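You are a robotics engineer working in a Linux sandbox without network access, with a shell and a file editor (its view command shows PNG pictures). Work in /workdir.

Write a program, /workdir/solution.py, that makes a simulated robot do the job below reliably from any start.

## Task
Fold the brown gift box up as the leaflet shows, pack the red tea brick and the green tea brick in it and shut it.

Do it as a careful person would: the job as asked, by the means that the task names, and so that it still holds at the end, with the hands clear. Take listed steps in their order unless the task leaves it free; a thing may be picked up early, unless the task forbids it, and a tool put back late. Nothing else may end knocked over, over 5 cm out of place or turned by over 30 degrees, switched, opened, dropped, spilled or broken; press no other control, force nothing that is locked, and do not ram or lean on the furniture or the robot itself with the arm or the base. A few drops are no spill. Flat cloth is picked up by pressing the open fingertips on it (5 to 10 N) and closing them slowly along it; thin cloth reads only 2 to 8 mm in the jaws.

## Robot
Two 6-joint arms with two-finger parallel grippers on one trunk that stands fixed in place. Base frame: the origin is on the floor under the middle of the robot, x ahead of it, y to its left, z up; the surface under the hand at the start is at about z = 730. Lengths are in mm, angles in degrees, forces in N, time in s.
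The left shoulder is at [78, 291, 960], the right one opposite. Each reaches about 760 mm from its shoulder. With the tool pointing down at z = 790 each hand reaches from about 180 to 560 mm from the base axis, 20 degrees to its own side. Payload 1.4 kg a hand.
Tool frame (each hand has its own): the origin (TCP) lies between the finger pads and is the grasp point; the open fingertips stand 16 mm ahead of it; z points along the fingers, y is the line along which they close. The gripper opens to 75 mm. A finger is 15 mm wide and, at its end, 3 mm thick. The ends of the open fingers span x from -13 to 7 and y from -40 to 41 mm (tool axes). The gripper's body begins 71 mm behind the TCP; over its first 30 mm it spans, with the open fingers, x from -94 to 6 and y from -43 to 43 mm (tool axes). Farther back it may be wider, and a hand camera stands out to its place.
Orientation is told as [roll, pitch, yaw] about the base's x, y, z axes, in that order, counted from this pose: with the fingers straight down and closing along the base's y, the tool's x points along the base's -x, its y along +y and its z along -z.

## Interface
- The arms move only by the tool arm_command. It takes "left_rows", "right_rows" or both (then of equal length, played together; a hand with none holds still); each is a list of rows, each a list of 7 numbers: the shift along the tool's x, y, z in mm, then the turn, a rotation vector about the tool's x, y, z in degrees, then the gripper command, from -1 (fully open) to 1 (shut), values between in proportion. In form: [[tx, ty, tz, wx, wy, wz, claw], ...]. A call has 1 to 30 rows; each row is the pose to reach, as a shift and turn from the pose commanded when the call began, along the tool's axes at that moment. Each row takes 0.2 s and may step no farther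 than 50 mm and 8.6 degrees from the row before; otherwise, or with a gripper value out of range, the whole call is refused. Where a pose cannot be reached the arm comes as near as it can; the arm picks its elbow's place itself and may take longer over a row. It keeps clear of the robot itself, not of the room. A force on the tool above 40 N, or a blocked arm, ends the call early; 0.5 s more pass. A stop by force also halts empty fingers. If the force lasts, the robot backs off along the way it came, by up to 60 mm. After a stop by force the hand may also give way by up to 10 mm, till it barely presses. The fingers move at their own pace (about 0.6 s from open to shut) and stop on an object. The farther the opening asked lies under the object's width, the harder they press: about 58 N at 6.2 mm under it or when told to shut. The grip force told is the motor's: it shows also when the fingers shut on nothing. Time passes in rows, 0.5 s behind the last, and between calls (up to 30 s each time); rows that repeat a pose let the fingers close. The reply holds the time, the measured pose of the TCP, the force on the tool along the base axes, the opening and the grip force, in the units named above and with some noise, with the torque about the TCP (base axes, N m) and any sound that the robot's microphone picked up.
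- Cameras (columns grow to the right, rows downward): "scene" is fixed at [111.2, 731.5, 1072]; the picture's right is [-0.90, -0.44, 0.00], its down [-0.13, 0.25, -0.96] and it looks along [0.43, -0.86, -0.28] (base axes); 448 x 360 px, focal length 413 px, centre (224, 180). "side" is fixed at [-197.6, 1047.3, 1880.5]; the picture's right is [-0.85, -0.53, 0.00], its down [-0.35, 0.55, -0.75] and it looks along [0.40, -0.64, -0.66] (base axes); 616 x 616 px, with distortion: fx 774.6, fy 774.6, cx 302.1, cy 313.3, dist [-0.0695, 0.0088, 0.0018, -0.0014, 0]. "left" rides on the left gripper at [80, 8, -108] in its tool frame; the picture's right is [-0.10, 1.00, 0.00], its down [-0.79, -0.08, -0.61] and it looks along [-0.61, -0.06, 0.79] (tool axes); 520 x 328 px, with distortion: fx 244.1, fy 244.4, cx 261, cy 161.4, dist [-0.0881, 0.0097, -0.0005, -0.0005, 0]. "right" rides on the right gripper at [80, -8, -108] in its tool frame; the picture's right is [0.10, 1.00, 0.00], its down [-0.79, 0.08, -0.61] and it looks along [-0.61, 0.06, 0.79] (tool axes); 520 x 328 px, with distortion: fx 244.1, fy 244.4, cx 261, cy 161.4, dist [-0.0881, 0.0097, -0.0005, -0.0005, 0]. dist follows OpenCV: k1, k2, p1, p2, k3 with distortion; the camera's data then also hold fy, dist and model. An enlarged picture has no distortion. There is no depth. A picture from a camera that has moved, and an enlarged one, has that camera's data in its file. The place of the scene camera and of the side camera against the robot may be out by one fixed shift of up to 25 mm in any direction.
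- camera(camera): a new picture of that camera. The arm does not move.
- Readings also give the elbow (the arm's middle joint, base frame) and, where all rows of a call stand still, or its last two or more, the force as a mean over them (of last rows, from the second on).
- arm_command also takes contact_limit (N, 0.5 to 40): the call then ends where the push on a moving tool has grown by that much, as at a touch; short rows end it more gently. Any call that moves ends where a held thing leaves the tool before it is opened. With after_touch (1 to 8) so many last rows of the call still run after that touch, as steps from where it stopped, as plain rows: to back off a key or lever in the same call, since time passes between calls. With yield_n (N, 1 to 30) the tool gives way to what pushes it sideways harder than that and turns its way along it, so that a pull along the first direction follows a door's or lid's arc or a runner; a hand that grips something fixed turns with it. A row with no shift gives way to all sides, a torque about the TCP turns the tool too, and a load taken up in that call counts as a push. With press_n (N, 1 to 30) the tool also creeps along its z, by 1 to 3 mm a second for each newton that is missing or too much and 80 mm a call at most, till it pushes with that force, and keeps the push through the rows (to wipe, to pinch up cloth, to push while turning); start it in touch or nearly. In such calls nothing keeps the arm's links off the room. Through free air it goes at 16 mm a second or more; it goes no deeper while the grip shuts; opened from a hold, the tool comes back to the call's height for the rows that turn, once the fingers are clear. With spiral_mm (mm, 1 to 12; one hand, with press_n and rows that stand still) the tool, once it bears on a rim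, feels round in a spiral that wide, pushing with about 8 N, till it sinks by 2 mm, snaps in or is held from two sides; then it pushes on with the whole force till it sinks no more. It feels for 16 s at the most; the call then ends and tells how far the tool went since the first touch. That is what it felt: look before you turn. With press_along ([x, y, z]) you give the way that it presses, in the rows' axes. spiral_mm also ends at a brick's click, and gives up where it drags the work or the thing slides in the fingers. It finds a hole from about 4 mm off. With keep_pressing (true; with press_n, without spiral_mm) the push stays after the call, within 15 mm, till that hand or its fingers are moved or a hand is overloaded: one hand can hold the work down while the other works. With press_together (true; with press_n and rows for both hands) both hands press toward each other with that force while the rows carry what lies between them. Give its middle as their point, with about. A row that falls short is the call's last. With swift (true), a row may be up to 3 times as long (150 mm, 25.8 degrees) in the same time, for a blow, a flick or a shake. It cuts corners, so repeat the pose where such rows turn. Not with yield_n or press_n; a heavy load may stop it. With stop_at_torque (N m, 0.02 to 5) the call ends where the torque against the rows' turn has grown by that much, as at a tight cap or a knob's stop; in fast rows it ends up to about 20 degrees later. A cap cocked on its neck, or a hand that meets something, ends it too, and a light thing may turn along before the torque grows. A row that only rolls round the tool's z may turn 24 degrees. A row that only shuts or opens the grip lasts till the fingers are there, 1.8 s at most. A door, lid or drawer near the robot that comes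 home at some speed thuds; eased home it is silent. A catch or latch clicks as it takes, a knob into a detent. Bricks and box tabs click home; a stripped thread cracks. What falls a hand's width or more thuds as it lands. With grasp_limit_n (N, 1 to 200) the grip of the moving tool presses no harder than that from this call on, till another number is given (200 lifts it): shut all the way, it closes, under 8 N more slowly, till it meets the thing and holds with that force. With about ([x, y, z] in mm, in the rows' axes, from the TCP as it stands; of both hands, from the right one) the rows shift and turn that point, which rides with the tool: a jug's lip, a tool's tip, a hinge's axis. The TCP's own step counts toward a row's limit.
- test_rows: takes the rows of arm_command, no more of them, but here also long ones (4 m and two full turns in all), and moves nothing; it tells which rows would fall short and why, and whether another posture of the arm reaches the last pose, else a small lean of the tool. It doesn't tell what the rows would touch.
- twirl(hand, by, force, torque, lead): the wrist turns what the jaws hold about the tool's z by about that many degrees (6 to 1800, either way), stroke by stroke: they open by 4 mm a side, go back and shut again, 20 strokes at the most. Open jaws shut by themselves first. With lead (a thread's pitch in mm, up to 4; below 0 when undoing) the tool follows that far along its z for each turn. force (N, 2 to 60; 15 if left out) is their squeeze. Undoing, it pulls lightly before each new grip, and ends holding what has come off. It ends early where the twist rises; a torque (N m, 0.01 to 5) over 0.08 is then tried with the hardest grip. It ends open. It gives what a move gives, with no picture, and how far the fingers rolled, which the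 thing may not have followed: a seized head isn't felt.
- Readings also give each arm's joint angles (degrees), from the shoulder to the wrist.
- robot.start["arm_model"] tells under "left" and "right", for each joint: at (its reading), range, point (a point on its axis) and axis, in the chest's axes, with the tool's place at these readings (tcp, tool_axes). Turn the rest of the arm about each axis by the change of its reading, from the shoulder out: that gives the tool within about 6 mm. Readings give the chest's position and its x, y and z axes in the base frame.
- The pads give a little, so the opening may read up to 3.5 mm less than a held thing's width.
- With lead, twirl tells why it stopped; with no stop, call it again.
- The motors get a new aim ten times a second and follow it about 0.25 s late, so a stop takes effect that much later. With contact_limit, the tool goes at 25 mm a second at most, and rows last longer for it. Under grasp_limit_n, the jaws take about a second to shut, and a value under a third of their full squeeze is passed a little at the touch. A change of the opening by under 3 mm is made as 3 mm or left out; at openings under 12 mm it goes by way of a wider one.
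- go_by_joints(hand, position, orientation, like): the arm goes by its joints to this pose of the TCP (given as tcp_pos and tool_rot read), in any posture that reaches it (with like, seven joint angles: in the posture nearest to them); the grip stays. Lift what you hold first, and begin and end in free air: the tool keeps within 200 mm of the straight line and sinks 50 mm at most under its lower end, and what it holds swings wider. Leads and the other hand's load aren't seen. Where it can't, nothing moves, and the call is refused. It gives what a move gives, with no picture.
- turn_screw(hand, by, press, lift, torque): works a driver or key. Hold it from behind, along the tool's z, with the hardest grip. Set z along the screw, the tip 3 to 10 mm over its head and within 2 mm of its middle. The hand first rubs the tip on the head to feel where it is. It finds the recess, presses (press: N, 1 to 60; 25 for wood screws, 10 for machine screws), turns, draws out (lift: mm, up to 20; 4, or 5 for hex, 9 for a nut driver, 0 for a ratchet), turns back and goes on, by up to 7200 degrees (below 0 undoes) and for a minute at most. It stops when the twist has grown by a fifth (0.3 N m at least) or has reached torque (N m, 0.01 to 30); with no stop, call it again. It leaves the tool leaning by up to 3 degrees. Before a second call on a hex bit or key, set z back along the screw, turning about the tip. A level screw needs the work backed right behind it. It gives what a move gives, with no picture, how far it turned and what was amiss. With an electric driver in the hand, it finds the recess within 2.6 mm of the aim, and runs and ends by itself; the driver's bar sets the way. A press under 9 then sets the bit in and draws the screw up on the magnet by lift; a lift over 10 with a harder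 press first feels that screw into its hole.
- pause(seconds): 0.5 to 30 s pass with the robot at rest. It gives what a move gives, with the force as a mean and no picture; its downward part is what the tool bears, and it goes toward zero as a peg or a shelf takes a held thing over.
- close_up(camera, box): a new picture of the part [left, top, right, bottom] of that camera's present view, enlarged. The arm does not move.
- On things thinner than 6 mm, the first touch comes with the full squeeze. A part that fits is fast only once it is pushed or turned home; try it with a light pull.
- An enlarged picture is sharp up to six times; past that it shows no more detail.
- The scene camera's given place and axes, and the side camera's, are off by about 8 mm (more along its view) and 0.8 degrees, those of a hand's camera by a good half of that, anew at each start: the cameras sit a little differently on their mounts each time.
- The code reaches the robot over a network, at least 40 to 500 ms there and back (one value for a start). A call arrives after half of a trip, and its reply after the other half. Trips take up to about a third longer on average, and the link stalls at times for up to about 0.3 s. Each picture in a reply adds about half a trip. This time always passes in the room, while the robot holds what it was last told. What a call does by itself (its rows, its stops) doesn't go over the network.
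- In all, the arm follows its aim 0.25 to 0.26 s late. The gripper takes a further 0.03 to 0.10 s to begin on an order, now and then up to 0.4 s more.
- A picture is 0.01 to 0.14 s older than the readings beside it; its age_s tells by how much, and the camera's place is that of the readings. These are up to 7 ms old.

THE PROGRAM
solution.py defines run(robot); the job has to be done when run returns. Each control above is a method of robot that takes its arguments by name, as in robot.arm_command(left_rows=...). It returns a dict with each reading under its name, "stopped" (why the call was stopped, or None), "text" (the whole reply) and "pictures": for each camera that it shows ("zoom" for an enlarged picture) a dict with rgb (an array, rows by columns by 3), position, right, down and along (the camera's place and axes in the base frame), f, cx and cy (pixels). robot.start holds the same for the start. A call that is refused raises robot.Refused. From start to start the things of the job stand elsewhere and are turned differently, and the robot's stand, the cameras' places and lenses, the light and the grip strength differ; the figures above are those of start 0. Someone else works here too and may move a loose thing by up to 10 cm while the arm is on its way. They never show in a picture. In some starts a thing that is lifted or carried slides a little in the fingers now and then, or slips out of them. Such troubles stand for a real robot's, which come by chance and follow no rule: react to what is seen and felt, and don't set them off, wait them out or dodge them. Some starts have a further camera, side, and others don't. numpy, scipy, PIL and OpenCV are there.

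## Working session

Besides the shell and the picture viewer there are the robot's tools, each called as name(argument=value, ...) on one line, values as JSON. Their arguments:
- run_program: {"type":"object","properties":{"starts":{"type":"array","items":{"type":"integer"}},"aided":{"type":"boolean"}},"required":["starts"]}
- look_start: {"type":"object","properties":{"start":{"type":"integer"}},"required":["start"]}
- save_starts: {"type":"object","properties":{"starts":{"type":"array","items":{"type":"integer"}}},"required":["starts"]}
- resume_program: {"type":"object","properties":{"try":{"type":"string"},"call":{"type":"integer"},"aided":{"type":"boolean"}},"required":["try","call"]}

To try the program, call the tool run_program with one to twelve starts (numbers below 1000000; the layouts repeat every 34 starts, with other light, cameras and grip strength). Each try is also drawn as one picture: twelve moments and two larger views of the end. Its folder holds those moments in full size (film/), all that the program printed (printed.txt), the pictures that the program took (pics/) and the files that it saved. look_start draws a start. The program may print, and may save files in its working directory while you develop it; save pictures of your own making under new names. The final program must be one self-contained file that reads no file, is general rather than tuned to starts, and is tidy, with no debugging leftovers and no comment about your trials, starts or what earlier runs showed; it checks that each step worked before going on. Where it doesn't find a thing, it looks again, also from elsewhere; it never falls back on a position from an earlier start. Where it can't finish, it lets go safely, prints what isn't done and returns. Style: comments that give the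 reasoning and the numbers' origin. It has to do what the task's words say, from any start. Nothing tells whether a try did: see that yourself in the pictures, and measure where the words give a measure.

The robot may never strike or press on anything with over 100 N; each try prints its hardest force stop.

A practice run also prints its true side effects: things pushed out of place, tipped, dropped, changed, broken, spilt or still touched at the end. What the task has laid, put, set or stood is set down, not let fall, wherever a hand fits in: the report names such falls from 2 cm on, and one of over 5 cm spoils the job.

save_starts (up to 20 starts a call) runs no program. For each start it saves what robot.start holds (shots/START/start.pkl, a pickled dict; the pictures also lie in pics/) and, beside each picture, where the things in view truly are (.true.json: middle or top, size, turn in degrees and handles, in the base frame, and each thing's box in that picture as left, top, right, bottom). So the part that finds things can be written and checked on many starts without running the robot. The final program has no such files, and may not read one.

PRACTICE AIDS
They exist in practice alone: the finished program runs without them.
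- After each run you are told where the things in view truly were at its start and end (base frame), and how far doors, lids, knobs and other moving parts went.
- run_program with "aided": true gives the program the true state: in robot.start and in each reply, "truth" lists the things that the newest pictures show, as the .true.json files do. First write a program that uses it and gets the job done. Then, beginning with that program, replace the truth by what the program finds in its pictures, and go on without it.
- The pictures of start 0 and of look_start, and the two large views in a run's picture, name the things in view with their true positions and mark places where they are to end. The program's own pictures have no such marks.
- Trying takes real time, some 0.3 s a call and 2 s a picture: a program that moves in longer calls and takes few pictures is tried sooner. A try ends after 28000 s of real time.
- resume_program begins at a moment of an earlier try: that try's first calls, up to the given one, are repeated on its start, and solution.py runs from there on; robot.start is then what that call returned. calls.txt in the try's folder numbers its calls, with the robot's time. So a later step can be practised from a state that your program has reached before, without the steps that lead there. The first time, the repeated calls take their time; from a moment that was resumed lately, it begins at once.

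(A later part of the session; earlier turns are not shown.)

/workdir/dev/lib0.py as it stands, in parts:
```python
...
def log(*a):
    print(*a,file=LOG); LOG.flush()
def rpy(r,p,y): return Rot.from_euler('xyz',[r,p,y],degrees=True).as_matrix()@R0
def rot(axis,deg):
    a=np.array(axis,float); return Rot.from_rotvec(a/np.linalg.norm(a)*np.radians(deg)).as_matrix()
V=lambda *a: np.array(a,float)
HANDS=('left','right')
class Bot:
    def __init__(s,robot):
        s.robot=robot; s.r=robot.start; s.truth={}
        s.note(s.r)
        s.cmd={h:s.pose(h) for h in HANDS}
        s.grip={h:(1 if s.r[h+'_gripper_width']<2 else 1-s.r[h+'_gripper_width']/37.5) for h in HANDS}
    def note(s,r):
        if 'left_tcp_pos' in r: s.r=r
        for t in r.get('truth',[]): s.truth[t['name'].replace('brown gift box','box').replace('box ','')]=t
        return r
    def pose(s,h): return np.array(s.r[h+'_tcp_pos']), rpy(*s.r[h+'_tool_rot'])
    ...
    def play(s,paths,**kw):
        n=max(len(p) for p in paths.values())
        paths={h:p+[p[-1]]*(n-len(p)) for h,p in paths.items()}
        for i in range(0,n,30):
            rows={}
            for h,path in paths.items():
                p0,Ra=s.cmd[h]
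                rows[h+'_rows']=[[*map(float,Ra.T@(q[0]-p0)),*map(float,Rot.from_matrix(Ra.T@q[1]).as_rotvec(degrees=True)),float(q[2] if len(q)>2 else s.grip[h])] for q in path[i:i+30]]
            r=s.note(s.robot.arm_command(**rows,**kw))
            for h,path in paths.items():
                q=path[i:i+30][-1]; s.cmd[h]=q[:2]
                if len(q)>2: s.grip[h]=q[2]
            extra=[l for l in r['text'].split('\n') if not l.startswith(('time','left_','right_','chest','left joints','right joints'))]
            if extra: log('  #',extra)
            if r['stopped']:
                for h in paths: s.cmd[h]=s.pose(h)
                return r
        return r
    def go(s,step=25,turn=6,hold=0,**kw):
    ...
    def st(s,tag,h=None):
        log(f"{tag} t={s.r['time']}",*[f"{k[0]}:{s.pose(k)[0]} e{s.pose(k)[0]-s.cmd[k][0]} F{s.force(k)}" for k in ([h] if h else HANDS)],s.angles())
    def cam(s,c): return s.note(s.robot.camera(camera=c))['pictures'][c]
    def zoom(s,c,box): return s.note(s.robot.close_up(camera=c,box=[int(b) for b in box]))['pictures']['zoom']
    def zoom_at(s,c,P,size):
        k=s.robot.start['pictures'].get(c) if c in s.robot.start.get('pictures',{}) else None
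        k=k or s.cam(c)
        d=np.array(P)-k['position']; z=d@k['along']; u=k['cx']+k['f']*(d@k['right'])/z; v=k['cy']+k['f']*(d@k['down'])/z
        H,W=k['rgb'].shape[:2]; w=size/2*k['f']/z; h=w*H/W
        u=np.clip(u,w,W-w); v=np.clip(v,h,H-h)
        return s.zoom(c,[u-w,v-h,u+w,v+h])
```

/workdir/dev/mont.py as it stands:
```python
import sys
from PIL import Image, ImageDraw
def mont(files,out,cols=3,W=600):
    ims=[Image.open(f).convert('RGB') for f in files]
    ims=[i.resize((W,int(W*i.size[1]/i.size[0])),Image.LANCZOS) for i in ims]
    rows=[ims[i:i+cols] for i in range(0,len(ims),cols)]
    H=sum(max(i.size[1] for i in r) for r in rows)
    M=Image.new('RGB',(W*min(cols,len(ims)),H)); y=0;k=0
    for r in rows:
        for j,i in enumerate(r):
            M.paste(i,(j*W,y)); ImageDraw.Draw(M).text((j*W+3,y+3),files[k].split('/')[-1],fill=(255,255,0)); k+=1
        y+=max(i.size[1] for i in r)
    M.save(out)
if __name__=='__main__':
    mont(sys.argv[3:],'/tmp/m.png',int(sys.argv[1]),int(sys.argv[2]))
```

View /tmp/m.png

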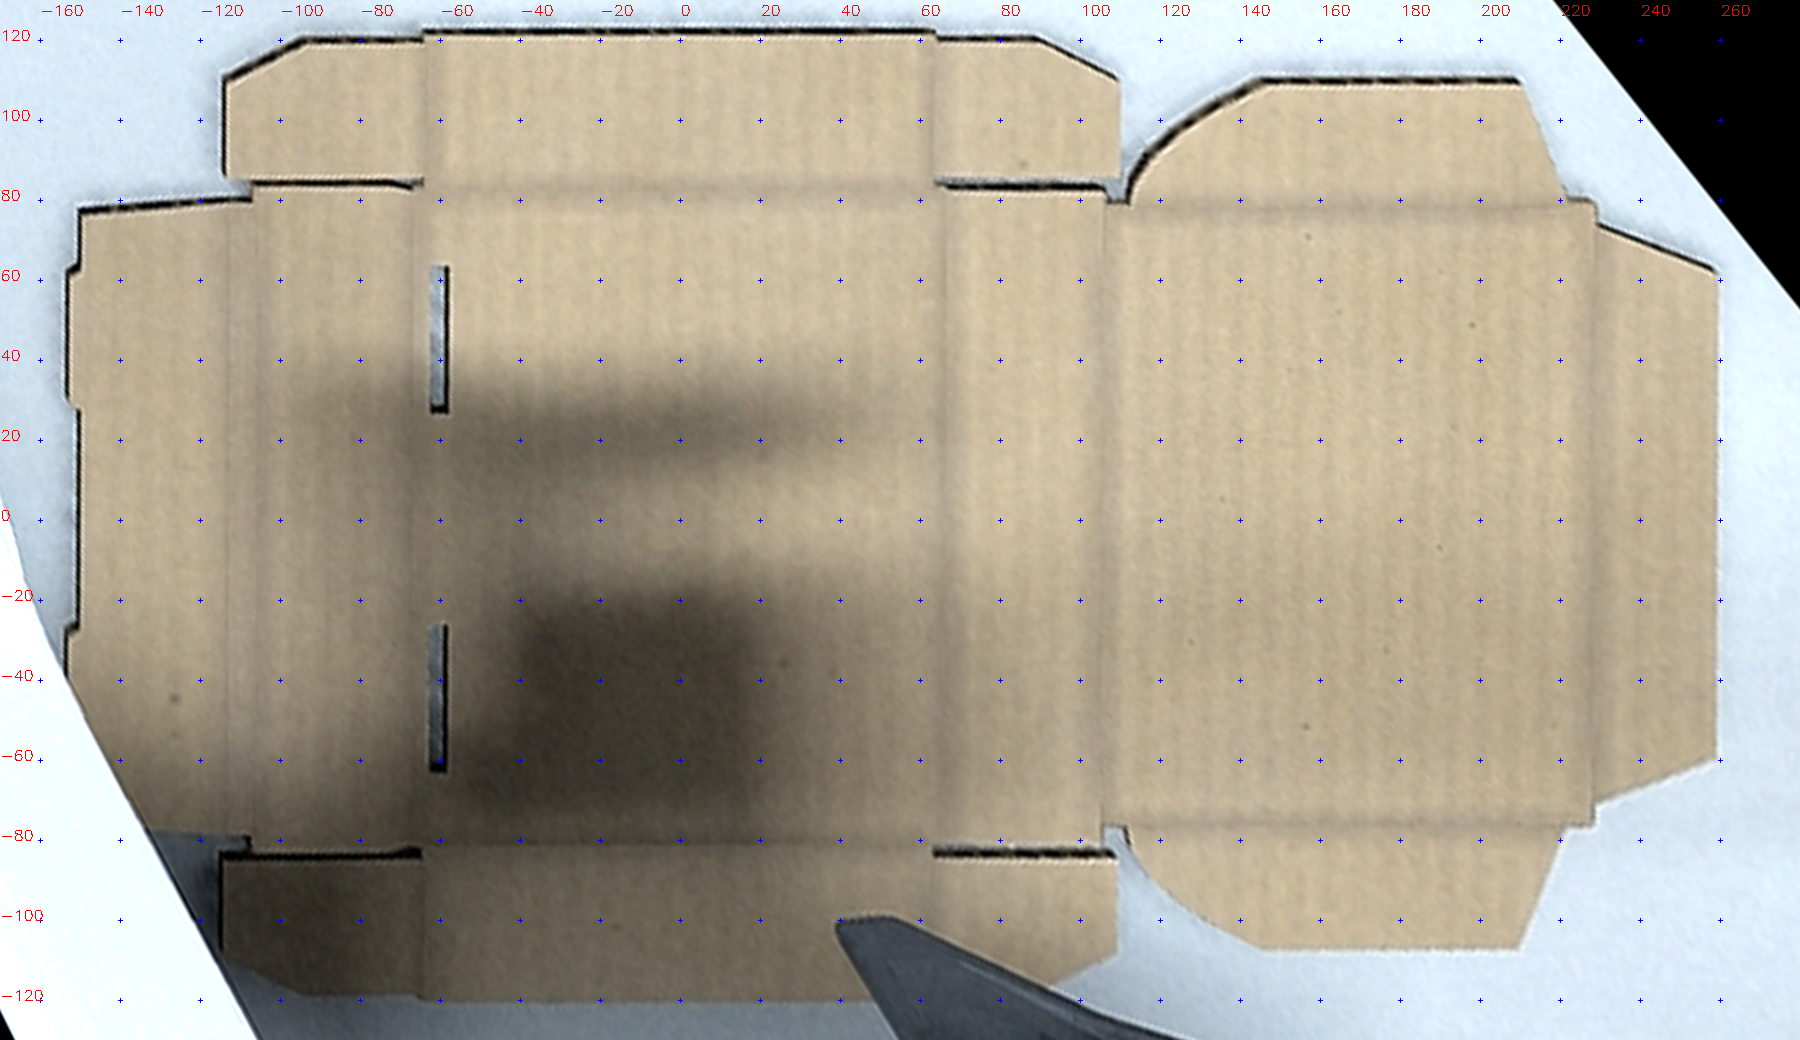

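```bash
cd /workdir
cat >> dev/lib0.py <<'E'
    def frame(s):
        b=s.truth['box']; a=b['yaw']+90
        return V(b['centre'][0],b['centre'][1],730),rot([0,0,1],a)
    def tipgo(s,step=25,turn=6,hold=0,**kw):
        return s.go(step=step,turn=turn,hold=hold,**kw)
def at(tip,R,g,off=(0,0,16)):
    return (np.array(tip,float)-R@np.array(off,float),R,g)
E
cat > dev/e2.py <<'E'
def run(robot):
    b=Bot(robot)
    O,B=b.frame()
    W=lambda x,y,z:O+B@V(x,y,z)
    RL=B@rpy(-20,0,0); RR=B@rpy(20,0,0); off=(0,-37.5,16)
    b.go(left=at(W(0,10,30),RL,1),right=at(W(0,-135,30),RR,-1,off),hold=2); b.st('above')
    b.go(left=at(W(0,10,-10),RL,1),step=3,contact_limit=4); b.st('touch','left')
    p=b.cmd['left'][0]
    for dz in (0,2,4,6):
        b.go(left=(p-V(0,0,dz),RL),hold=2); b.st(f'press {dz}','left')
    b.go(right=at(W(0,-135,-10),RR,-1,off),step=3,contact_limit=4); b.st('touch','right')
    p=b.cmd['right'][0]
    b.go(right=(p,RR),hold=2); b.st('rest','right')
    log('tip',B.T@(p+RR@V(*off)-O))
    b.zoom_at('right',W(0,-125,0),120)
    for k in range(8):
        p=p+B@V(0,3,0)
        b.go(right=(p,RR),hold=1); b.st(f'in {k}','right')
    b.zoom_at('right',W(0,-125,0),120)
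    for k in range(8):
        p=p+B@V(0,0.5*k,3)
        b.go(right=(p,RR),hold=1); b.st(f'up {k}','right')
    b.zoom_at('right',W(0,-125,0),120)
    b.cam('scene')
E
cat dev/lib0.py dev/e2.py > solution.py
cat > dev/last.sh <<'E'
#!/bin/bash
# usage: last.sh [cols width nlast]
cd /workdir; d=$(ls -d runs/* | sort -V | tail -1); echo $d; cat $d/log.txt; tail -5 $d/printed.txt
python3 dev/mont.py ${1:-3} ${2:-520} $(ls $d/pics/*.png | grep -v /000_ | tail -${3:-9})
E
chmod +x dev/last.sh
```

```text
(no output)
```

run_program(starts=[0], aided=true)

```text
start 0: the program ran to its end; ended at 40 s after 28 calls; force stops 0; side effects: gift box is still touched; picture: runs/006_start0/film.png
truly, at the start (base frame, mm): brown gift box middle [387.0, 59.0, 731.0], turned -91.0 degrees; red tea brick middle [427.0, 240.0, 741.0], turned -72.0 degrees; brown gift box inside top [389.0, 59.0, 733.0], turned -91.0 degrees; green tea brick middle [433.0, -203.0, 741.0], turned 52.0 degrees; brown gift box right front ear middle [298.0, -41.0, 731.0], turned to -0.0 degrees (shut 90.0, open 0.0); brown gift box right side middle [385.0, -43.0, 731.0], turned to 0.0 degrees (shut 90.0, open 0.0); brown gift box front wall middle [301.0, 60.0, 731.0], turned to -0.0 degrees (shut 90.0, open 0.0); brown gift box wall top middle [278.0, 61.0, 731.0], turned to -0.0 degrees (shut 90.0, open 0.0); brown gift box right back ear middle [471.0, -44.0, 731.0], turned to 0.0 degrees (shut 90.0, open 0.0); brown gift box inner wall middle [255.0, 61.0, 731.0], turned to 0.0 degrees (shut 90.0, open 0.0); brown gift box left front ear middle [301.0, 161.0, 731.0], turned to -0.0 degrees (shut 90.0, open 0.0); brown gift box back wall middle [473.0, 57.0, 731.0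], turned to -0.0 degrees (shut 90.0, open 0.0); brown gift box left side middle [389.0, 160.0, 731.0], turned to 0.0 degrees (shut 90.0, open 0.0); brown gift box right lid wing middle [555.0, -36.0, 731.0], turned to 0.0 degrees (shut 90.0, open 0.0); brown gift box lid middle [554.0, 55.0, 731.0], turned to 0.0 degrees (shut 90.0, open 0.0); brown gift box left back ear middle [474.0, 158.0, 731.0], turned to 0.0 degrees (shut 90.0, open 0.0)
truly, at the end (base frame, mm): brown gift box middle [387.0, 58.0, 731.0], turned -91.0 degrees; red tea brick middle [427.0, 240.0, 741.0], turned -72.0 degrees; brown gift box inside top [389.0, 58.0, 733.0], turned -91.0 degrees; green tea brick middle [433.0, -203.0, 741.0], turned 52.0 degrees; brown gift box right side middle [385.0, -43.0, 732.0], turned to 0.2 degrees (shut 90.0, open 0.0); brown gift box left side middle [389.0, 160.0, 732.0], turned to 0.0 degrees (shut 90.0, open 0.0); brown gift box front wall middle [301.0, 60.0, 731.0], turned to -0.0 degrees (shut 90.0, open 0.0); brown gift box back wall middle [473.0, 57.0, 731.0], turned to 0.0 degrees (shut 90.0, open 0.0); brown gift box right back ear middle [471.0, -44.0, 732.0], turned to 0.0 degrees (shut 90.0, open 0.0); brown gift box right front ear middle [298.0, -41.0, 732.0], turned to -0.0 degrees (shut 90.0, open 0.0); brown gift box wall top middle [278.0, 60.0, 732.0], turned to -0.0 degrees (shut 90.0, open 0.0); brown gift box left back ear middle [474.0, 158.0, 732.0], turned to 0.0 degrees (shut 90.0, open 0.0); brown gift box left front ear middle [301.0, 161.0, 732.0], turned to -0.0 degrees (shut 90.0, open 0.0); brown gift box inner wall middle [255.0, 61.0, 732.0], turned to -0.0 degrees (shut 90.0, open 0.0); brown gift box lid middle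 [554.0, 55.0, 731.0], turned to -0.0 degrees (shut 90.0, open 0.0); brown gift box right lid wing middle [555.0, -36.0, 731.0], turned to -0.0 degrees (shut 90.0, open 0.0)
truly, parts that move: brown gift box right front ear turns from 90 (shut) to 0 (open) degrees: -0 at the start, -0 to -0 on the way, -0 at the end; brown gift box right side turns from 90 (shut) to 0 (open) degrees: 0 at the start, 0 to 0.2 on the way, 0.2 at the end; brown gift box front wall turns from 90 (shut) to 0 (open) degrees: -0 at the start, -0 to -0 on the way, -0 at the end; brown gift box wall top turns from 90 (shut) to 0 (open) degrees: -0 at the start, -0 to -0 on the way, -0 at the end; brown gift box right back ear turns from 90 (shut) to 0 (open) degrees: 0 at the start, 0 to 0 on the way, 0 at the end; brown gift box inner wall turns from 90 (shut) to 0 (open) degrees: 0 at the start, 0 to 0 on the way, -0 at the end; brown gift box left front ear turns from 90 (shut) to 0 (open) degrees: -0 at the start, -0 to -0 on the way, -0 at the end; brown gift box back wall turns from 90 (shut) to 0 (open) degrees: -0 at the start, -0 to -0 on the way, 0 at the end
```

```bash
/workdir/dev/last.sh 3 520 7
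```

```text
runs/006_start0
above t=3.3 l:[384.7  74.3 774.7] e[-2.6 -0.2 -0.3] F[-1.1  0.6  0.2] r:[383.6 -48.3 789.7] e[-1.6 -2.1  1.8] F[-0.6  0.1  0.7] box[387.0, 59.0, 731.0] y-91.0 t0 
  # ["stopped in row 12 (left hand): the force on the tool changed by as much as was asked; the commanded pose now lies on the row's line, as far along as the tool got"]
touch t=6.6 l:[386.1  74.2 749.6] e[0. 0. 0.] F[-0.6 -0.4  2. ] box[387.0, 59.0, 731.0] y-91.0 t0 
press 0 t=8.1 l:[385.8  73.8 749.6] e[-0.3 -0.4  0. ] F[1.4 0.7 2.5] box[387.0, 59.0, 731.0] y-91.0 t0 
press 2 t=9.6 l:[385.7  73.8 749.4] e[-0.4 -0.4  1.8] F[1.8 1.3 3.7] box[387.0, 59.0, 731.0] y-91.0 t0 
press 4 t=11.1 l:[385.7  73.8 749. ] e[-0.4 -0.4  3.4] F[-0.7  2.1  4.7] box[387.0, 59.0, 731.0] y-91.0 t0 
press 6 t=12.5 l:[385.6  73.8 748.3] e[-0.5 -0.4  4.7] F[-1.6  3.2  8. ] box[387.0, 59.0, 731.0] y-91.0 t0 
  # ["stopped in row 14 (right hand): the force on the tool changed by as much as was asked; the commanded pose now lies on the row's line, as far along as the tool got"]
touch t=16.2 r:[382.9 -48.3 759.6] e[0. 0. 0.] F[-1.3 -1.   1.6] box[387.0, 59.0, 731.0] y-91.0 t0 
rest t=17.6 r:[382.7 -48.8 759.6] e[-0.2 -0.5  0. ] F[1.7 0.  4.9] box[387.0, 59.0, 731.0] y-91.0 t0 
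tip [  -2.2 -137.1    1.7]
in 0 t=19.4 r:[383.3 -45.9 759.7] e[ 0.3 -0.6  0.1] F[-1.7 -2.2  1.2] box[387.0, 58.0, 731.0] y-91.0 t0 
in 1 t=20.7 r:[384.4 -42.6 760.1] e[ 1.4 -0.3  0.5] F[-1.8 -0.7  0.9] box[387.0, 58.0, 731.0] y-91.0 t0 
in 2 t=22.0 r:[384.4 -39.5 760.6] e[ 1.3 -0.2  1. ] F[-1.3 -1.8 -0.1] box[387.0, 58.0, 731.0] y-91.0 t0 
in 3 t=23.3 r:[384.9 -37.7 759.9] e[ 1.8 -1.4  0.3] F[-0.5 -2.1  2.7] box[387.0, 58.0, 731.0] y-91.0 t0 
in 4 t=24.5 r:[384.4 -33.9 759.8] e[ 1.2 -0.6  0.2] F[-2.6 -1.3  1.6] box[387.0, 58.0, 731.0] y-91.0 t0 
in 5 t=25.8 r:[384.5 -29.8 760.6] e[1.3 0.5 1. ] F[-1.9 -1.5  0.4] box[387.0, 58.0, 731.0] y-91.0 t0 
in 6 t=27.1 r:[384.6 -27.3 760.8] e[1.3 0.  1.2] F[-2.  -1.4  1. ] box[387.0, 58.0, 731.0] y-91.0 t0 
in 7 t=28.4 r:[384.3 -26.5 759.7] e[ 1.  -2.2  0.1] F[-1.7 -2.2  2.2] box[387.0, 58.0, 731.0] y-91.0 t0 
up 0 t=30.2 r:[384.8 -26.3 760.6] e[ 1.5 -2.  -2. ] F[-0.6 -1.2 -0.7] box[387.0, 58.0, 731.0] y-91.0 t0 
up 1 t=31.5 r:[384.4 -26.5 761.4] e[ 1.1 -2.7 -4.2] F[ 1.4 -0.4 -1.6] box[387.0, 58.0, 731.0] y-91.0 t0 
up 2 t=32.8 r:[384.  -24.9 764. ] e[ 0.7 -2.1 -4.6] F[ 1.1  0.4 -0.8] box[387.0, 58.0, 731.0] y-91.0 t0 
up 3 t=34.0 r:[383.8 -23.5 767.6] e[ 0.4 -2.2 -4. ] F[-0.2  0.2 -0.8] box[387.0, 58.0, 731.0] y-91.0 t0 
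up 4 t=35.3 r:[383.8 -21.9 771. ] e[ 0.4 -2.6 -3.6] F[ 0.4 -0.2 -1.7] box[387.0, 58.0, 731.0] y-91.0 t0 
up 5 t=36.6 r:[383.8 -18.6 773.9] e[ 0.4 -1.8 -3.7] F[ 0.6  1.  -1. ] box[387.0, 58.0, 731.0] y-91.0 t0 
up 6 t=37.9 r:[384.  -15.8 776.9] e[ 0.5 -2.  -3.7] F[ 1.  -0.6 -0.7] box[387.0, 58.0, 731.0] y-91.0 t0 
up 7 t=39.1 r:[384.  -12.2 780.1] e[ 0.4 -1.9 -3.5] F[ 1.2 -0.2 -1.4] box[387.0, 58.0, 731.0] y-91.0 t0 
```

View /tmp/m.png

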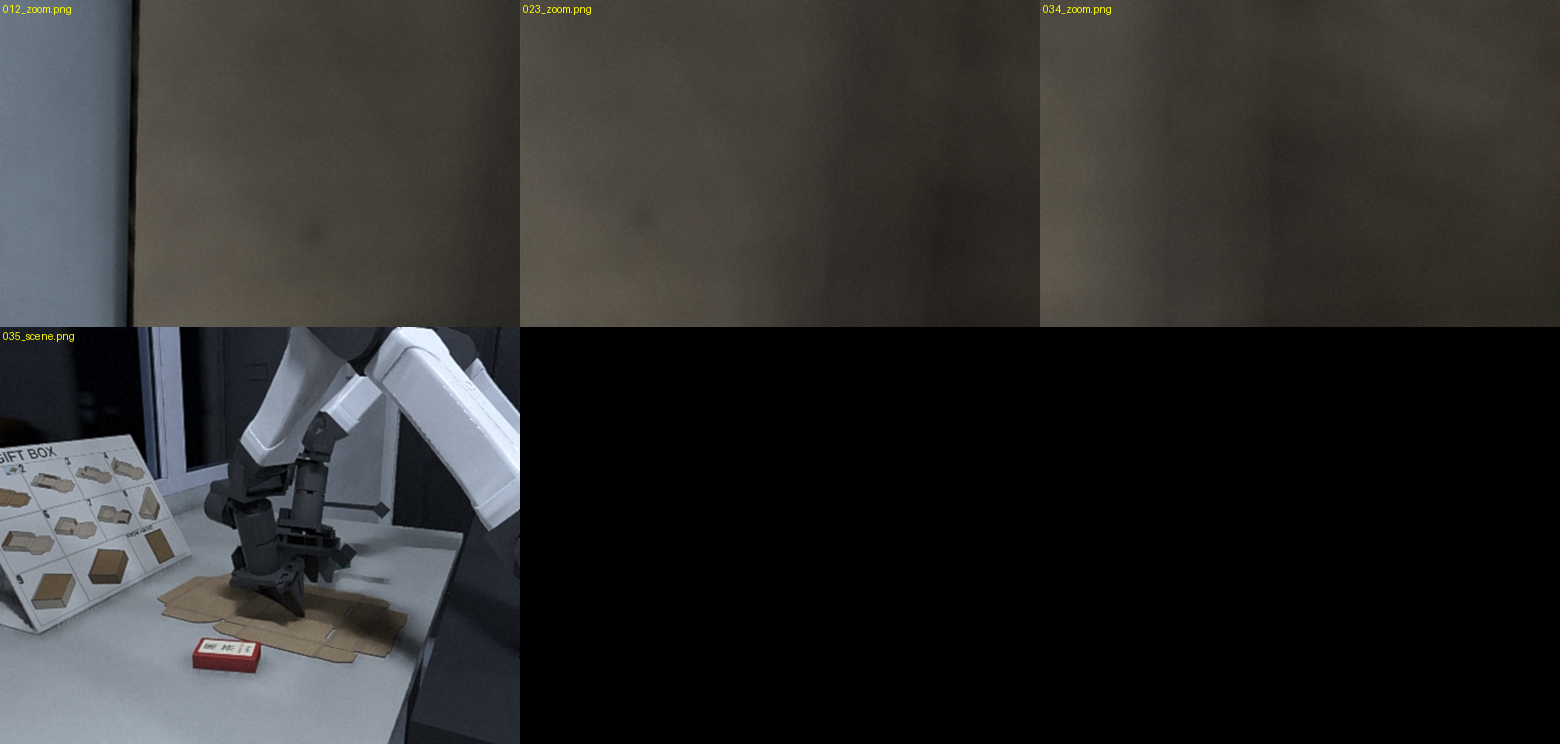

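```bash
cd /workdir; python3 - <<'E'
s=open('dev/lib0.py').read()
s=s.replace("""        k=k or s.cam(c)
""","""        k=k or s.cam(c)
        if c in HANDS:
            p,R=s.pose(c); sg=1 if c=='left' else -1
            k=dict(k,position=p+R@V(80,8*sg,-108),right=R@V(-.1*sg,.995,0),down=R@V(-.79,-.08*sg,-.61),along=R@V(-.61,-.06*sg,.79))
""")
s=s.replace("k=s.robot.start['pictures'].get(c) if c in s.robot.start.get('pictures',{}) else None","k=s.seen.get(c)")
s=s.replace("s.truth={}","s.truth={}; s.seen={}").replace("        if 'left_tcp_pos' in r: s.r=r\n","        if 'left_tcp_pos' in r: s.r=r\n        s.seen.update(r.get('pictures') or {})\n")
s=s.replace("if extra: log('  #',extra)","if extra: log('  #',[e[:90] for e in extra])")
open('dev/lib0.py','w').write(s)
E
cat > dev/e2.py <<'E'
def run(robot):
    b=Bot(robot)
    O,B=b.frame()
    W=lambda x,y,z:O+B@V(x,y,z)
    RL=B@rpy(-20,0,0); RR=B@rpy(20,0,0); off=(0,-37.5,16)
    b.go(left=at(W(0,10,20),RL,1),right=at(W(0,-135,20),RR,-1,off),hold=2); b.st('above')
    b.go(left=at(W(0,10,-10),RL,1),step=3,contact_limit=4); b.st('touch','left')
    p=b.cmd['left'][0]
    b.go(left=(p-V(0,0,12),RL),hold=2); b.st(f'press','left')
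    b.go(right=at(W(0,-135,-10),RR,-1,off),step=3,contact_limit=4); b.st('touch','right')
    p=b.cmd['right'][0]-V(0,0,2)
    b.zoom_at('right',W(0,-125,0),80)
    for k in range(8):
        p=p+B@V(0,4,0)
        b.go(right=(p,RR),hold=1); b.st(f'in {k}','right')
        if k in(3,5,7): b.zoom_at('right',W(0,-125,0),80)
    for k in range(8):
        p=p+B@V(0,0.5*k,4)
        b.go(right=(p,RR),hold=1); b.st(f'up {k}','right')
        if k in(3,7): b.zoom_at('right',W(0,-125,0),80)
E
cat dev/lib0.py dev/e2.py > solution.py
```

```text
(no output)
```

run_program(starts=[0], aided=true)

```text
start 0: the program ran to its end; ended at 34 s after 26 calls; force stops 0; side effects: gift box is still touched; picture: runs/007_start0/film.png
truly, at the start (base frame, mm): brown gift box middle [387.0, 59.0, 731.0], turned -91.0 degrees; red tea brick middle [427.0, 240.0, 741.0], turned -72.0 degrees; brown gift box inside top [389.0, 59.0, 733.0], turned -91.0 degrees; green tea brick middle [433.0, -203.0, 741.0], turned 52.0 degrees; brown gift box right front ear middle [298.0, -41.0, 731.0], turned to -0.0 degrees (shut 90.0, open 0.0); brown gift box right side middle [385.0, -43.0, 731.0], turned to 0.0 degrees (shut 90.0, open 0.0); brown gift box front wall middle [301.0, 60.0, 731.0], turned to -0.0 degrees (shut 90.0, open 0.0); brown gift box wall top middle [278.0, 61.0, 731.0], turned to -0.0 degrees (shut 90.0, open 0.0); brown gift box right back ear middle [471.0, -44.0, 731.0], turned to 0.0 degrees (shut 90.0, open 0.0); brown gift box inner wall middle [255.0, 61.0, 731.0], turned to 0.0 degrees (shut 90.0, open 0.0); brown gift box left front ear middle [301.0, 161.0, 731.0], turned to -0.0 degrees (shut 90.0, open 0.0); brown gift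 box back wall middle [473.0, 57.0, 731.0], turned to -0.0 degrees (shut 90.0, open 0.0); brown gift box left side middle [389.0, 160.0, 731.0], turned to 0.0 degrees (shut 90.0, open 0.0); brown gift box right lid wing middle [555.0, -36.0, 731.0], turned to 0.0 degrees (shut 90.0, open 0.0); brown gift box lid middle [554.0, 55.0, 731.0], turned to 0.0 degrees (shut 90.0, open 0.0); brown gift box left back ear middle [474.0, 158.0, 731.0], turned to 0.0 degrees (shut 90.0, open 0.0)
truly, at the end (base frame, mm): brown gift box middle [387.0, 58.0, 731.0], turned -91.0 degrees; red tea brick middle [427.0, 240.0, 741.0], turned -72.0 degrees; brown gift box inside top [388.0, 58.0, 733.0], turned -91.0 degrees; green tea brick middle [433.0, -203.0, 741.0], turned 52.0 degrees; brown gift box right side middle [385.0, -43.0, 732.0], turned to 0.8 degrees (shut 90.0, open 0.0); brown gift box left side middle [389.0, 159.0, 732.0], turned to 0.0 degrees (shut 90.0, open 0.0); brown gift box front wall middle [300.0, 60.0, 732.0], turned to 0.1 degrees (shut 90.0, open 0.0); brown gift box back wall middle [473.0, 57.0, 731.0], turned to 0.0 degrees (shut 90.0, open 0.0); brown gift box right back ear middle [470.0, -44.0, 732.0], turned to 0.0 degrees (shut 90.0, open 0.0); brown gift box right front ear middle [297.0, -41.0, 732.0], turned to -0.0 degrees (shut 90.0, open 0.0); brown gift box wall top middle [278.0, 60.0, 732.0], turned to 0.0 degrees (shut 90.0, open 0.0); brown gift box left back ear middle [474.0, 157.0, 732.0], turned to 0.1 degrees (shut 90.0, open 0.0); brown gift box left front ear middle [301.0, 161.0, 732.0], turned to -0.0 degrees (shut 90.0, open 0.0); brown gift box inner wall middle [255.0, 61.0, 732.0], turned to 0.0 degrees (shut 90.0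, open 0.0); brown gift box lid middle [554.0, 55.0, 731.0], turned to -0.0 degrees (shut 90.0, open 0.0); brown gift box right lid wing middle [555.0, -36.0, 732.0], turned to -0.0 degrees (shut 90.0, open 0.0)
truly, parts that move: brown gift box right front ear turns from 90 (shut) to 0 (open) degrees: -0 at the start, -0 to -0 on the way, -0 at the end; brown gift box right side turns from 90 (shut) to 0 (open) degrees: 0 at the start, 0 to 2.6 on the way, 0.8 at the end; brown gift box front wall turns from 90 (shut) to 0 (open) degrees: -0 at the start, -0 to 0.1 on the way, 0.1 at the end; brown gift box wall top turns from 90 (shut) to 0 (open) degrees: -0 at the start, -0 to -0 on the way, 0 at the end; brown gift box right back ear turns from 90 (shut) to 0 (open) degrees: 0 at the start, 0 to 0 on the way, 0 at the end; brown gift box inner wall turns from 90 (shut) to 0 (open) degrees: 0 at the start, 0 to 0 on the way, 0 at the end; brown gift box left front ear turns from 90 (shut) to 0 (open) degrees: -0 at the start, -0 to -0 on the way, -0 at the end; brown gift box back wall turns from 90 (shut) to 0 (open) degrees: -0 at the start, -0 to 0.1 on the way, 0 at the end
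```

```bash
/workdir/dev/last.sh 3 520 7
```

```text
runs/007_start0
above t=3.5 l:[385.9  74.3 765.9] e[-1.4 -0.2  0.9] F[-0.5  0.3  0.2] r:[382.9 -48.2 779. ] e[-2.3 -2.   1.1] F[-1.7 -0.5  0.6] box[387.0, 59.0, 731.0] y-91.0 t0 
  # ['stopped in row 8 (left hand): the force on the tool changed by as much as was asked; the c']
touch t=6.0 l:[386.1  74.7 749.5] e[0. 0. 0.] F[ 1.5 -0.6  3.4] box[387.0, 59.0, 731.0] y-91.0 t0 
press t=7.5 l:[384.5  74.1 747. ] e[-1.6 -0.6  9.5] F[ 0.5  5.7 17.6] box[387.0, 59.0, 731.0] y-91.0 t0 
  # ['stopped in row 10 (right hand): the force on the tool changed by as much as was asked; the']
touch t=10.3 r:[382.1 -48.7 759.4] e[0. 0. 0.] F[2.6 1.  4.3] box[387.0, 58.0, 731.0] y-91.0 t0 
in 0 t=12.2 r:[381.3 -47.4 759. ] e[-0.9 -2.7  1.6] F[ 0.6 -0.8  6.7] box[387.0, 58.0, 731.0] y-91.0 t0 
in 1 t=13.5 r:[380.8 -46.6 758.4] e[-1.4 -5.9  1. ] F[-1.5 -3.3  5.3] box[387.0, 58.0, 731.0] y-91.0 t0 
in 2 t=14.7 r:[380.7 -45.8 757.7] e[-1.6 -9.1  0.3] F[-1.3 -5.6  6.7] box[387.0, 58.0, 731.0] y-91.0 t0 
in 3 t=16.0 r:[380.1 -44.6 757.2] e[ -2.3 -11.9  -0.2] F[-0.1 -7.1  8.1] box[387.0, 58.0, 731.0] y-91.0 t0 
in 4 t=17.9 r:[379.9 -44.  756.5] e[ -2.5 -15.3  -0.9] F[-0.9 -7.6  8.7] box[387.0, 58.0, 731.0] y-91.0 t0 
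in 5 t=19.2 r:[379.9 -43.  755.6] e[ -2.6 -18.3  -1.8] F[-0.1 -8.6  9.9] box[387.0, 58.0, 731.0] y-91.0 t0 
in 6 t=21.0 r:[379.7 -42.5 755.3] e[ -2.9 -21.8  -2.1] F[-0.3 -9.3 10.3] box[387.0, 58.0, 731.0] y-91.0 t0 
in 7 t=22.3 r:[379.4 -41.6 754.6] e[ -3.3 -24.9  -2.8] F[ -0.9 -10.4  10.7] box[387.0, 58.0, 731.0] y-91.0 t0 
up 0 t=24.1 r:[381.2 -24.8 758.8] e[-1.5 -8.1 -2.6] F[-1.4 -3.5 -0.9] box[387.0, 58.0, 731.0] y-91.0 t0 
up 1 t=25.3 r:[381.2 -24.4 760.2] e[-1.5 -8.2 -5.2] F[-0.9 -2.7 -0.9] box[387.0, 58.0, 731.0] y-91.0 t0 RS=1
up 2 t=26.6 r:[381.5 -24.1 762. ] e[-1.2 -8.9 -7.4] F[ 0.  -2.7 -3. ] box[387.0, 58.0, 731.0] y-91.0 t0 RS=3
up 3 t=27.9 r:[382.5 -16.6 769.2] e[-0.2 -2.9 -4.2] F[ 0.7  0.  -0.9] box[387.0, 58.0, 731.0] y-91.0 t0 RS=1
up 4 t=29.7 r:[384.2 -13.  773.2] e[ 1.5 -1.3 -4.2] F[ 0.8 -1.  -1.5] box[387.0, 58.0, 731.0] y-91.0 t0 RS=1
up 5 t=31.0 r:[384.3 -10.9 776.6] e[ 1.5 -1.7 -4.8] F[ 0.5  0.1 -1.2] box[387.0, 58.0, 731.0] y-91.0 t0 RS=1
up 6 t=32.3 r:[384.7  -7.  781.2] e[ 1.9 -0.8 -4.2] F[-0.5 -0.8 -0.2] box[387.0, 58.0, 731.0] y-91.0 t0 RS=1
up 7 t=33.6 r:[383.7  -3.4 785.4] e[ 0.8 -0.7 -4. ] F[-0.3 -1.5 -0.6] box[387.0, 58.0, 731.0] y-91.0 t0 RS=1
```

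View /tmp/m.png

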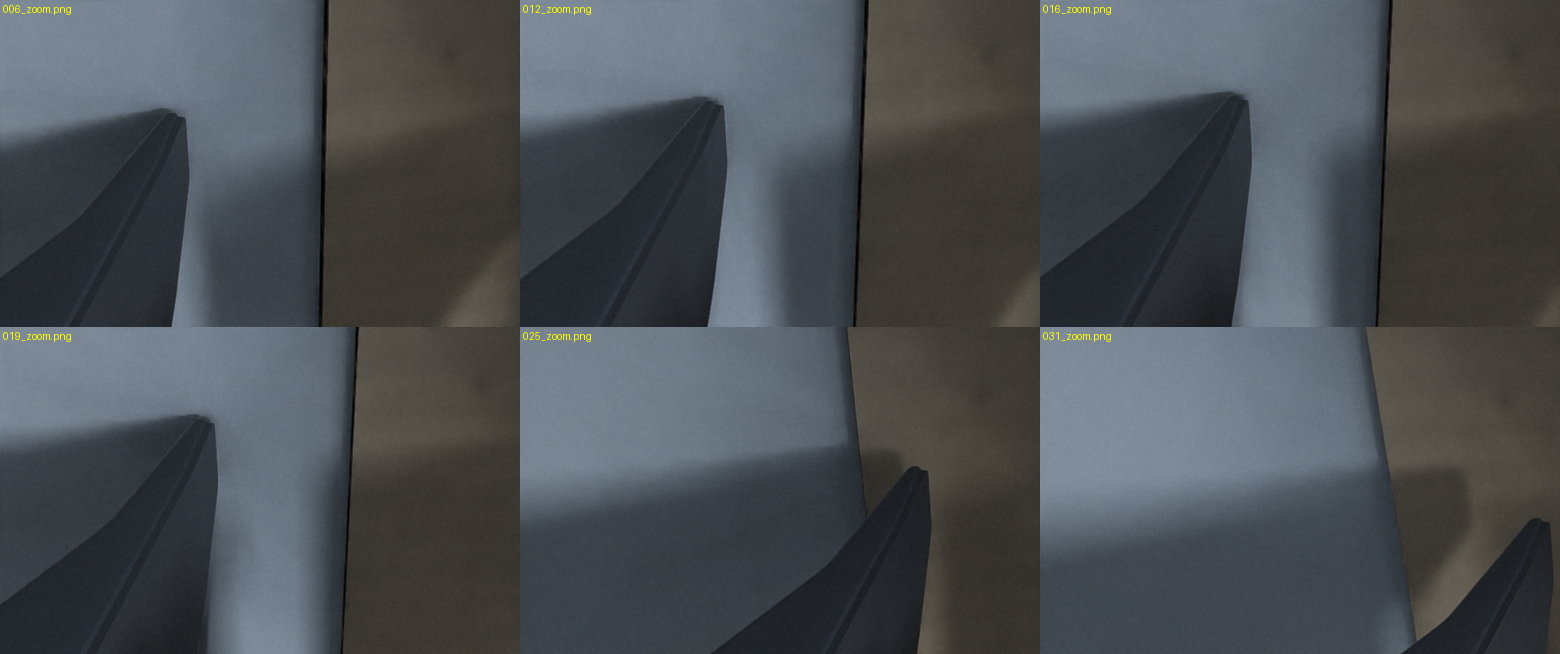

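```bash
cd /workdir
cat > dev/e3.py <<'E'
def run(robot):
    b=Bot(robot)
    O,B=b.frame()
    W=lambda x,y,z:O+B@V(x,y,z)
    rng=np.random.default_rng(1)
    out=[]
    park={'left':(V(250,400,950),rpy(0,0,0),-1),'right':(V(250,-400,950),rpy(0,0,0),-1)}
    b.go(**park)
    def snap(h,box=None):
        p=b.cam(h) if box is None else b.zoom(h,box)
        out.append(dict(h=h,r={k:v for k,v in b.r.items() if k not in('pictures','truth')},pic=p,cmd=b.cmd[h],zoom=box))
    for h,sg in (('left',1),('right',-1)):
        for g in (-1,0,1):
            b.go(**{h:(*park[h][:2],g)},hold=4); snap(h); snap(h,[170,75,350,188])
        for k,(x,y,z,r,p,yw) in enumerate([(0,0,150,0,25,0),(0,0,120,0,0,0),(-40,90,60,0,0,0),(-40,90,60,-25,0,0),(-40,90,60,25,0,0),(-40,-90,60,0,0,0),(40,0,80,0,-25,0),(0,0,80,0,0,-45),(0,0,80,0,0,-90),(0,0,80,0,25,-90),(0,0,80,0,-25,-90),(0,0,80,0,0,30),(-90,0,60,0,20,0),(150,60,70,0,0,0),(150,60,70,0,-25,-45),(0,0,120,0,0,0)]):
            R=B@rpy(r*sg,p,yw*sg)
            b.go(**{h:at(W(x,y*sg,z),R,1)},hold=3,step=30,turn=8)
            b.note(robot.pause(seconds=0.5)); b.st(str(k),h); snap(h)
        b.go(**{h:park[h]})
    pickle.dump(dict(out=out,model=robot.start['arm_model'],truth=b.truth),open('cal.pkl','wb'))
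E
cat dev/lib0.py dev/e3.py > solution.py
```

```text
(no output)
```

run_program(starts=[0,3,21], aided=true)

```text
start 0: the program ran to its end; ended at 183 s after 117 calls; force stops 0; side effects: none; picture: runs/008_start0/film.png
truly, at the start (base frame, mm): brown gift box middle [387.0, 59.0, 731.0], turned -91.0 degrees; red tea brick middle [427.0, 240.0, 741.0], turned -72.0 degrees; brown gift box inside top [389.0, 59.0, 733.0], turned -91.0 degrees; green tea brick middle [433.0, -203.0, 741.0], turned 52.0 degrees; brown gift box right front ear middle [298.0, -41.0, 731.0], turned to -0.0 degrees (shut 90.0, open 0.0); brown gift box right side middle [385.0, -43.0, 731.0], turned to 0.0 degrees (shut 90.0, open 0.0); brown gift box front wall middle [301.0, 60.0, 731.0], turned to -0.0 degrees (shut 90.0, open 0.0); brown gift box wall top middle [278.0, 61.0, 731.0], turned to -0.0 degrees (shut 90.0, open 0.0); brown gift box right back ear middle [471.0, -44.0, 731.0], turned to 0.0 degrees (shut 90.0, open 0.0); brown gift box inner wall middle [255.0, 61.0, 731.0], turned to 0.0 degrees (shut 90.0, open 0.0); brown gift box left front ear middle [301.0, 161.0, 731.0], turned to -0.0 degrees (shut 90.0, open 0.0); brown gift box back wall middle [473.0, 57.0, 731.0], turned to -0.0 degrees (shut 90.0, open 0.0); brown gift box left side middle [389.0, 160.0, 731.0], turned to 0.0 degrees (shut 90.0, open 0.0); brown gift box right lid wing middle [555.0, -36.0, 731.0], turned to 0.0 degrees (shut 90.0, open 0.0); brown gift box lid middle [554.0, 55.0, 731.0], turned to 0.0 degrees (shut 90.0, open 0.0); brown gift box left back ear middle [474.0, 158.0, 731.0], turned to 0.0 degrees (shut 90.0, open 0.0)
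truly, at the end (base frame, mm): brown gift box middle [387.0, 59.0, 731.0], turned -91.0 degrees; red tea brick middle [427.0, 240.0, 741.0], turned -72.0 degrees; brown gift box inside top [389.0, 59.0, 733.0], turned -91.0 degrees; green tea brick middle [433.0, -203.0, 741.0], turned 52.0 degrees; brown gift box left front ear middle [301.0, 161.0, 731.0], turned to -0.0 degrees (shut 90.0, open 0.0); brown gift box left side middle [389.0, 160.0, 731.0], turned to 0.0 degrees (shut 90.0, open 0.0)
truly, parts that move: brown gift box right front ear turns from 90 (shut) to 0 (open) degrees: -0 at the start, -0 to -0 on the way, -0 at the end; brown gift box right side turns from 90 (shut) to 0 (open) degrees: 0 at the start, 0 to 0 on the way, 0 at the end; brown gift box front wall turns from 90 (shut) to 0 (open) degrees: -0 at the start, -0 to -0 on the way, -0 at the end; brown gift box wall top turns from 90 (shut) to 0 (open) degrees: -0 at the start, -0 to -0 on the way, -0 at the end; brown gift box right back ear turns from 90 (shut) to 0 (open) degrees: 0 at the start, 0 to 0 on the way, 0 at the end; brown gift box inner wall turns from 90 (shut) to 0 (open) degrees: 0 at the start, 0 to 0 on the way, 0 at the end; brown gift box left front ear turns from 90 (shut) to 0 (open) degrees: -0 at the start, -0 to -0 on the way, -0 at the end; brown gift box back wall turns from 90 (shut) to 0 (open) degrees: -0 at the start, -0 to -0 on the way, -0 at the end

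start 3: the program ran to its end; ended at 194 s after 117 calls; force stops 0; side effects: none; picture: runs/008_start3/film.png
truly, at the start (base frame, mm): brown gift box middle [438.0, 7.0, 731.0], turned -90.0 degrees; red tea brick middle [441.0, 215.0, 741.0], turned 119.0 degrees; brown gift box inside top [440.0, 7.0, 733.0], turned -90.0 degrees; green tea brick middle [493.0, -192.0, 741.0], turned 158.0 degrees; brown gift box right front ear middle [350.0, -93.0, 731.0], turned to -0.0 degrees (shut 90.0, open 0.0); brown gift box left front ear middle [351.0, 108.0, 731.0], turned to -0.0 degrees (shut 90.0, open 0.0); brown gift box right side middle [437.0, -94.0, 731.0], turned to 0.0 degrees (shut 90.0, open 0.0); brown gift box left side middle [439.0, 108.0, 731.0], turned to 0.0 degrees (shut 90.0, open 0.0); brown gift box front wall middle [352.0, 8.0, 731.0], turned to -0.0 degrees (shut 90.0, open 0.0); brown gift box wall top middle [329.0, 8.0, 731.0], turned to -0.0 degrees (shut 90.0, open 0.0); brown gift box right back ear middle [523.0, -95.0, 731.0], turned to 0.0 degrees (shut 90.0, open 0.0); brown gift box inner wall middle [306.0, 8.0, 731.0], turned to 0.0 degrees (shut 90.0, open 0.0); brown gift box left back ear middle [524.0, 107.0, 731.0], turned to 0.0 degrees (shut 90.0, open 0.0); brown gift box back wall middle [524.0, 6.0, 731.0], turned to -0.0 degrees (shut 90.0, open 0.0); brown gift box right lid wing middle [607.0, -86.0, 731.0], turned to 0.0 degrees (shut 90.0, open 0.0); brown gift box left lid wing middle [609.0, 97.0, 731.0], turned to 0.0 degrees (shut 90.0, open 0.0)
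truly, at the end (base frame, mm): brown gift box middle [438.0, 7.0, 731.0], turned -90.0 degrees; red tea brick middle [441.0, 215.0, 741.0], turned 119.0 degrees; brown gift box inside top [440.0, 7.0, 733.0], turned -90.0 degrees; green tea brick middle [493.0, -192.0, 741.0], turned 158.0 degrees
truly, parts that move: brown gift box right front ear turns from 90 (shut) to 0 (open) degrees: -0 at the start, -0 to -0 on the way, -0 at the end; brown gift box left front ear turns from 90 (shut) to 0 (open) degrees: -0 at the start, -0 to -0 on the way, -0 at the end; brown gift box right side turns from 90 (shut) to 0 (open) degrees: 0 at the start, 0 to 0 on the way, 0 at the end; brown gift box left side turns from 90 (shut) to 0 (open) degrees: 0 at the start, 0 to 0 on the way, 0 at the end; brown gift box front wall turns from 90 (shut) to 0 (open) degrees: -0 at the start, -0 to -0 on the way, -0 at the end; brown gift box wall top turns from 90 (shut) to 0 (open) degrees: -0 at the start, -0 to -0 on the way, -0 at the end; brown gift box right back ear turns from 90 (shut) to 0 (open) degrees: 0 at the start, 0 to 0 on the way, 0 at the end; brown gift box inner wall turns from 90 (shut) to 0 (open) degrees: 0 at the start, 0 to 0 on the way, 0 at the end

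start 21: the program ran to its end; ended at 183 s after 117 calls; force stops 0; side effects: none; picture: runs/008_start21/film.png
truly, at the start (base frame, mm): brown gift box middle [396.0, -9.0, 731.0], turned -87.0 degrees; red tea brick middle [441.0, 266.0, 741.0], turned 144.0 degrees; brown gift box inside top [398.0, -9.0, 733.0], turned -87.0 degrees; green tea brick middle [386.0, -223.0, 741.0], turned 106.0 degrees; brown gift box right front ear middle [314.0, -114.0, 731.0], turned to -0.0 degrees (shut 90.0, open 0.0); brown gift box front wall middle [310.0, -13.0, 731.0], turned to -0.0 degrees (shut 90.0, open 0.0); brown gift box right side middle [401.0, -110.0, 731.0], turned to 0.0 degrees (shut 90.0, open 0.0); brown gift box wall top middle [287.0, -14.0, 731.0], turned to -0.0 degrees (shut 90.0, open 0.0); brown gift box inner wall middle [265.0, -15.0, 731.0], turned to 0.0 degrees (shut 90.0, open 0.0); brown gift box right back ear middle [486.0, -106.0, 731.0], turned to 0.0 degrees (shut 90.0, open 0.0); brown gift box left front ear middle [305.0, 88.0, 731.0], turned to -0.0 degrees (shut 90.0, open 0.0); brown gift box back wall middle [483.0, -5.0, 731.0], turned to -0.0 degrees (shut 90.0, open 0.0); brown gift box left side middle [392.0, 92.0, 731.0], turned to 0.0 degrees (shut 90.0, open 0.0); brown gift box left back ear middle [477.0, 96.0, 731.0], turned to 0.0 degrees (shut 90.0, open 0.0); brown gift box right lid wing middle [570.0, -93.0, 731.0], turned to 0.0 degrees (shut 90.0, open 0.0); brown gift box lid middle [564.0, -2.0, 731.0], turned to 0.0 degrees (shut 90.0, open 0.0)
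truly, at the end (base frame, mm): brown gift box middle [396.0, -9.0, 731.0], turned -87.0 degrees; red tea brick middle [441.0, 266.0, 741.0], turned 144.0 degrees; brown gift box inside top [398.0, -9.0, 733.0], turned -87.0 degrees; green tea brick middle [386.0, -223.0, 741.0], turned 106.0 degrees
truly, parts that move: brown gift box right front ear turns from 90 (shut) to 0 (open) degrees: -0 at the start, -0 to -0 on the way, -0 at the end; brown gift box front wall turns from 90 (shut) to 0 (open) degrees: -0 at the start, -0 to -0 on the way, -0 at the end; brown gift box right side turns from 90 (shut) to 0 (open) degrees: 0 at the start, 0 to 0 on the way, 0 at the end; brown gift box wall top turns from 90 (shut) to 0 (open) degrees: -0 at the start, -0 to -0 on the way, -0 at the end; brown gift box inner wall turns from 90 (shut) to 0 (open) degrees: 0 at the start, 0 to 0 on the way, 0 at the end; brown gift box right back ear turns from 90 (shut) to 0 (open) degrees: 0 at the start, 0 to 0 on the way, 0 at the end; brown gift box left front ear turns from 90 (shut) to 0 (open) degrees: -0 at the start, -0 to -0 on the way, -0 at the end; brown gift box back wall turns from 90 (shut) to 0 (open) degrees: -0 at the start, -0 to -0 on the way, -0 at the end
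```

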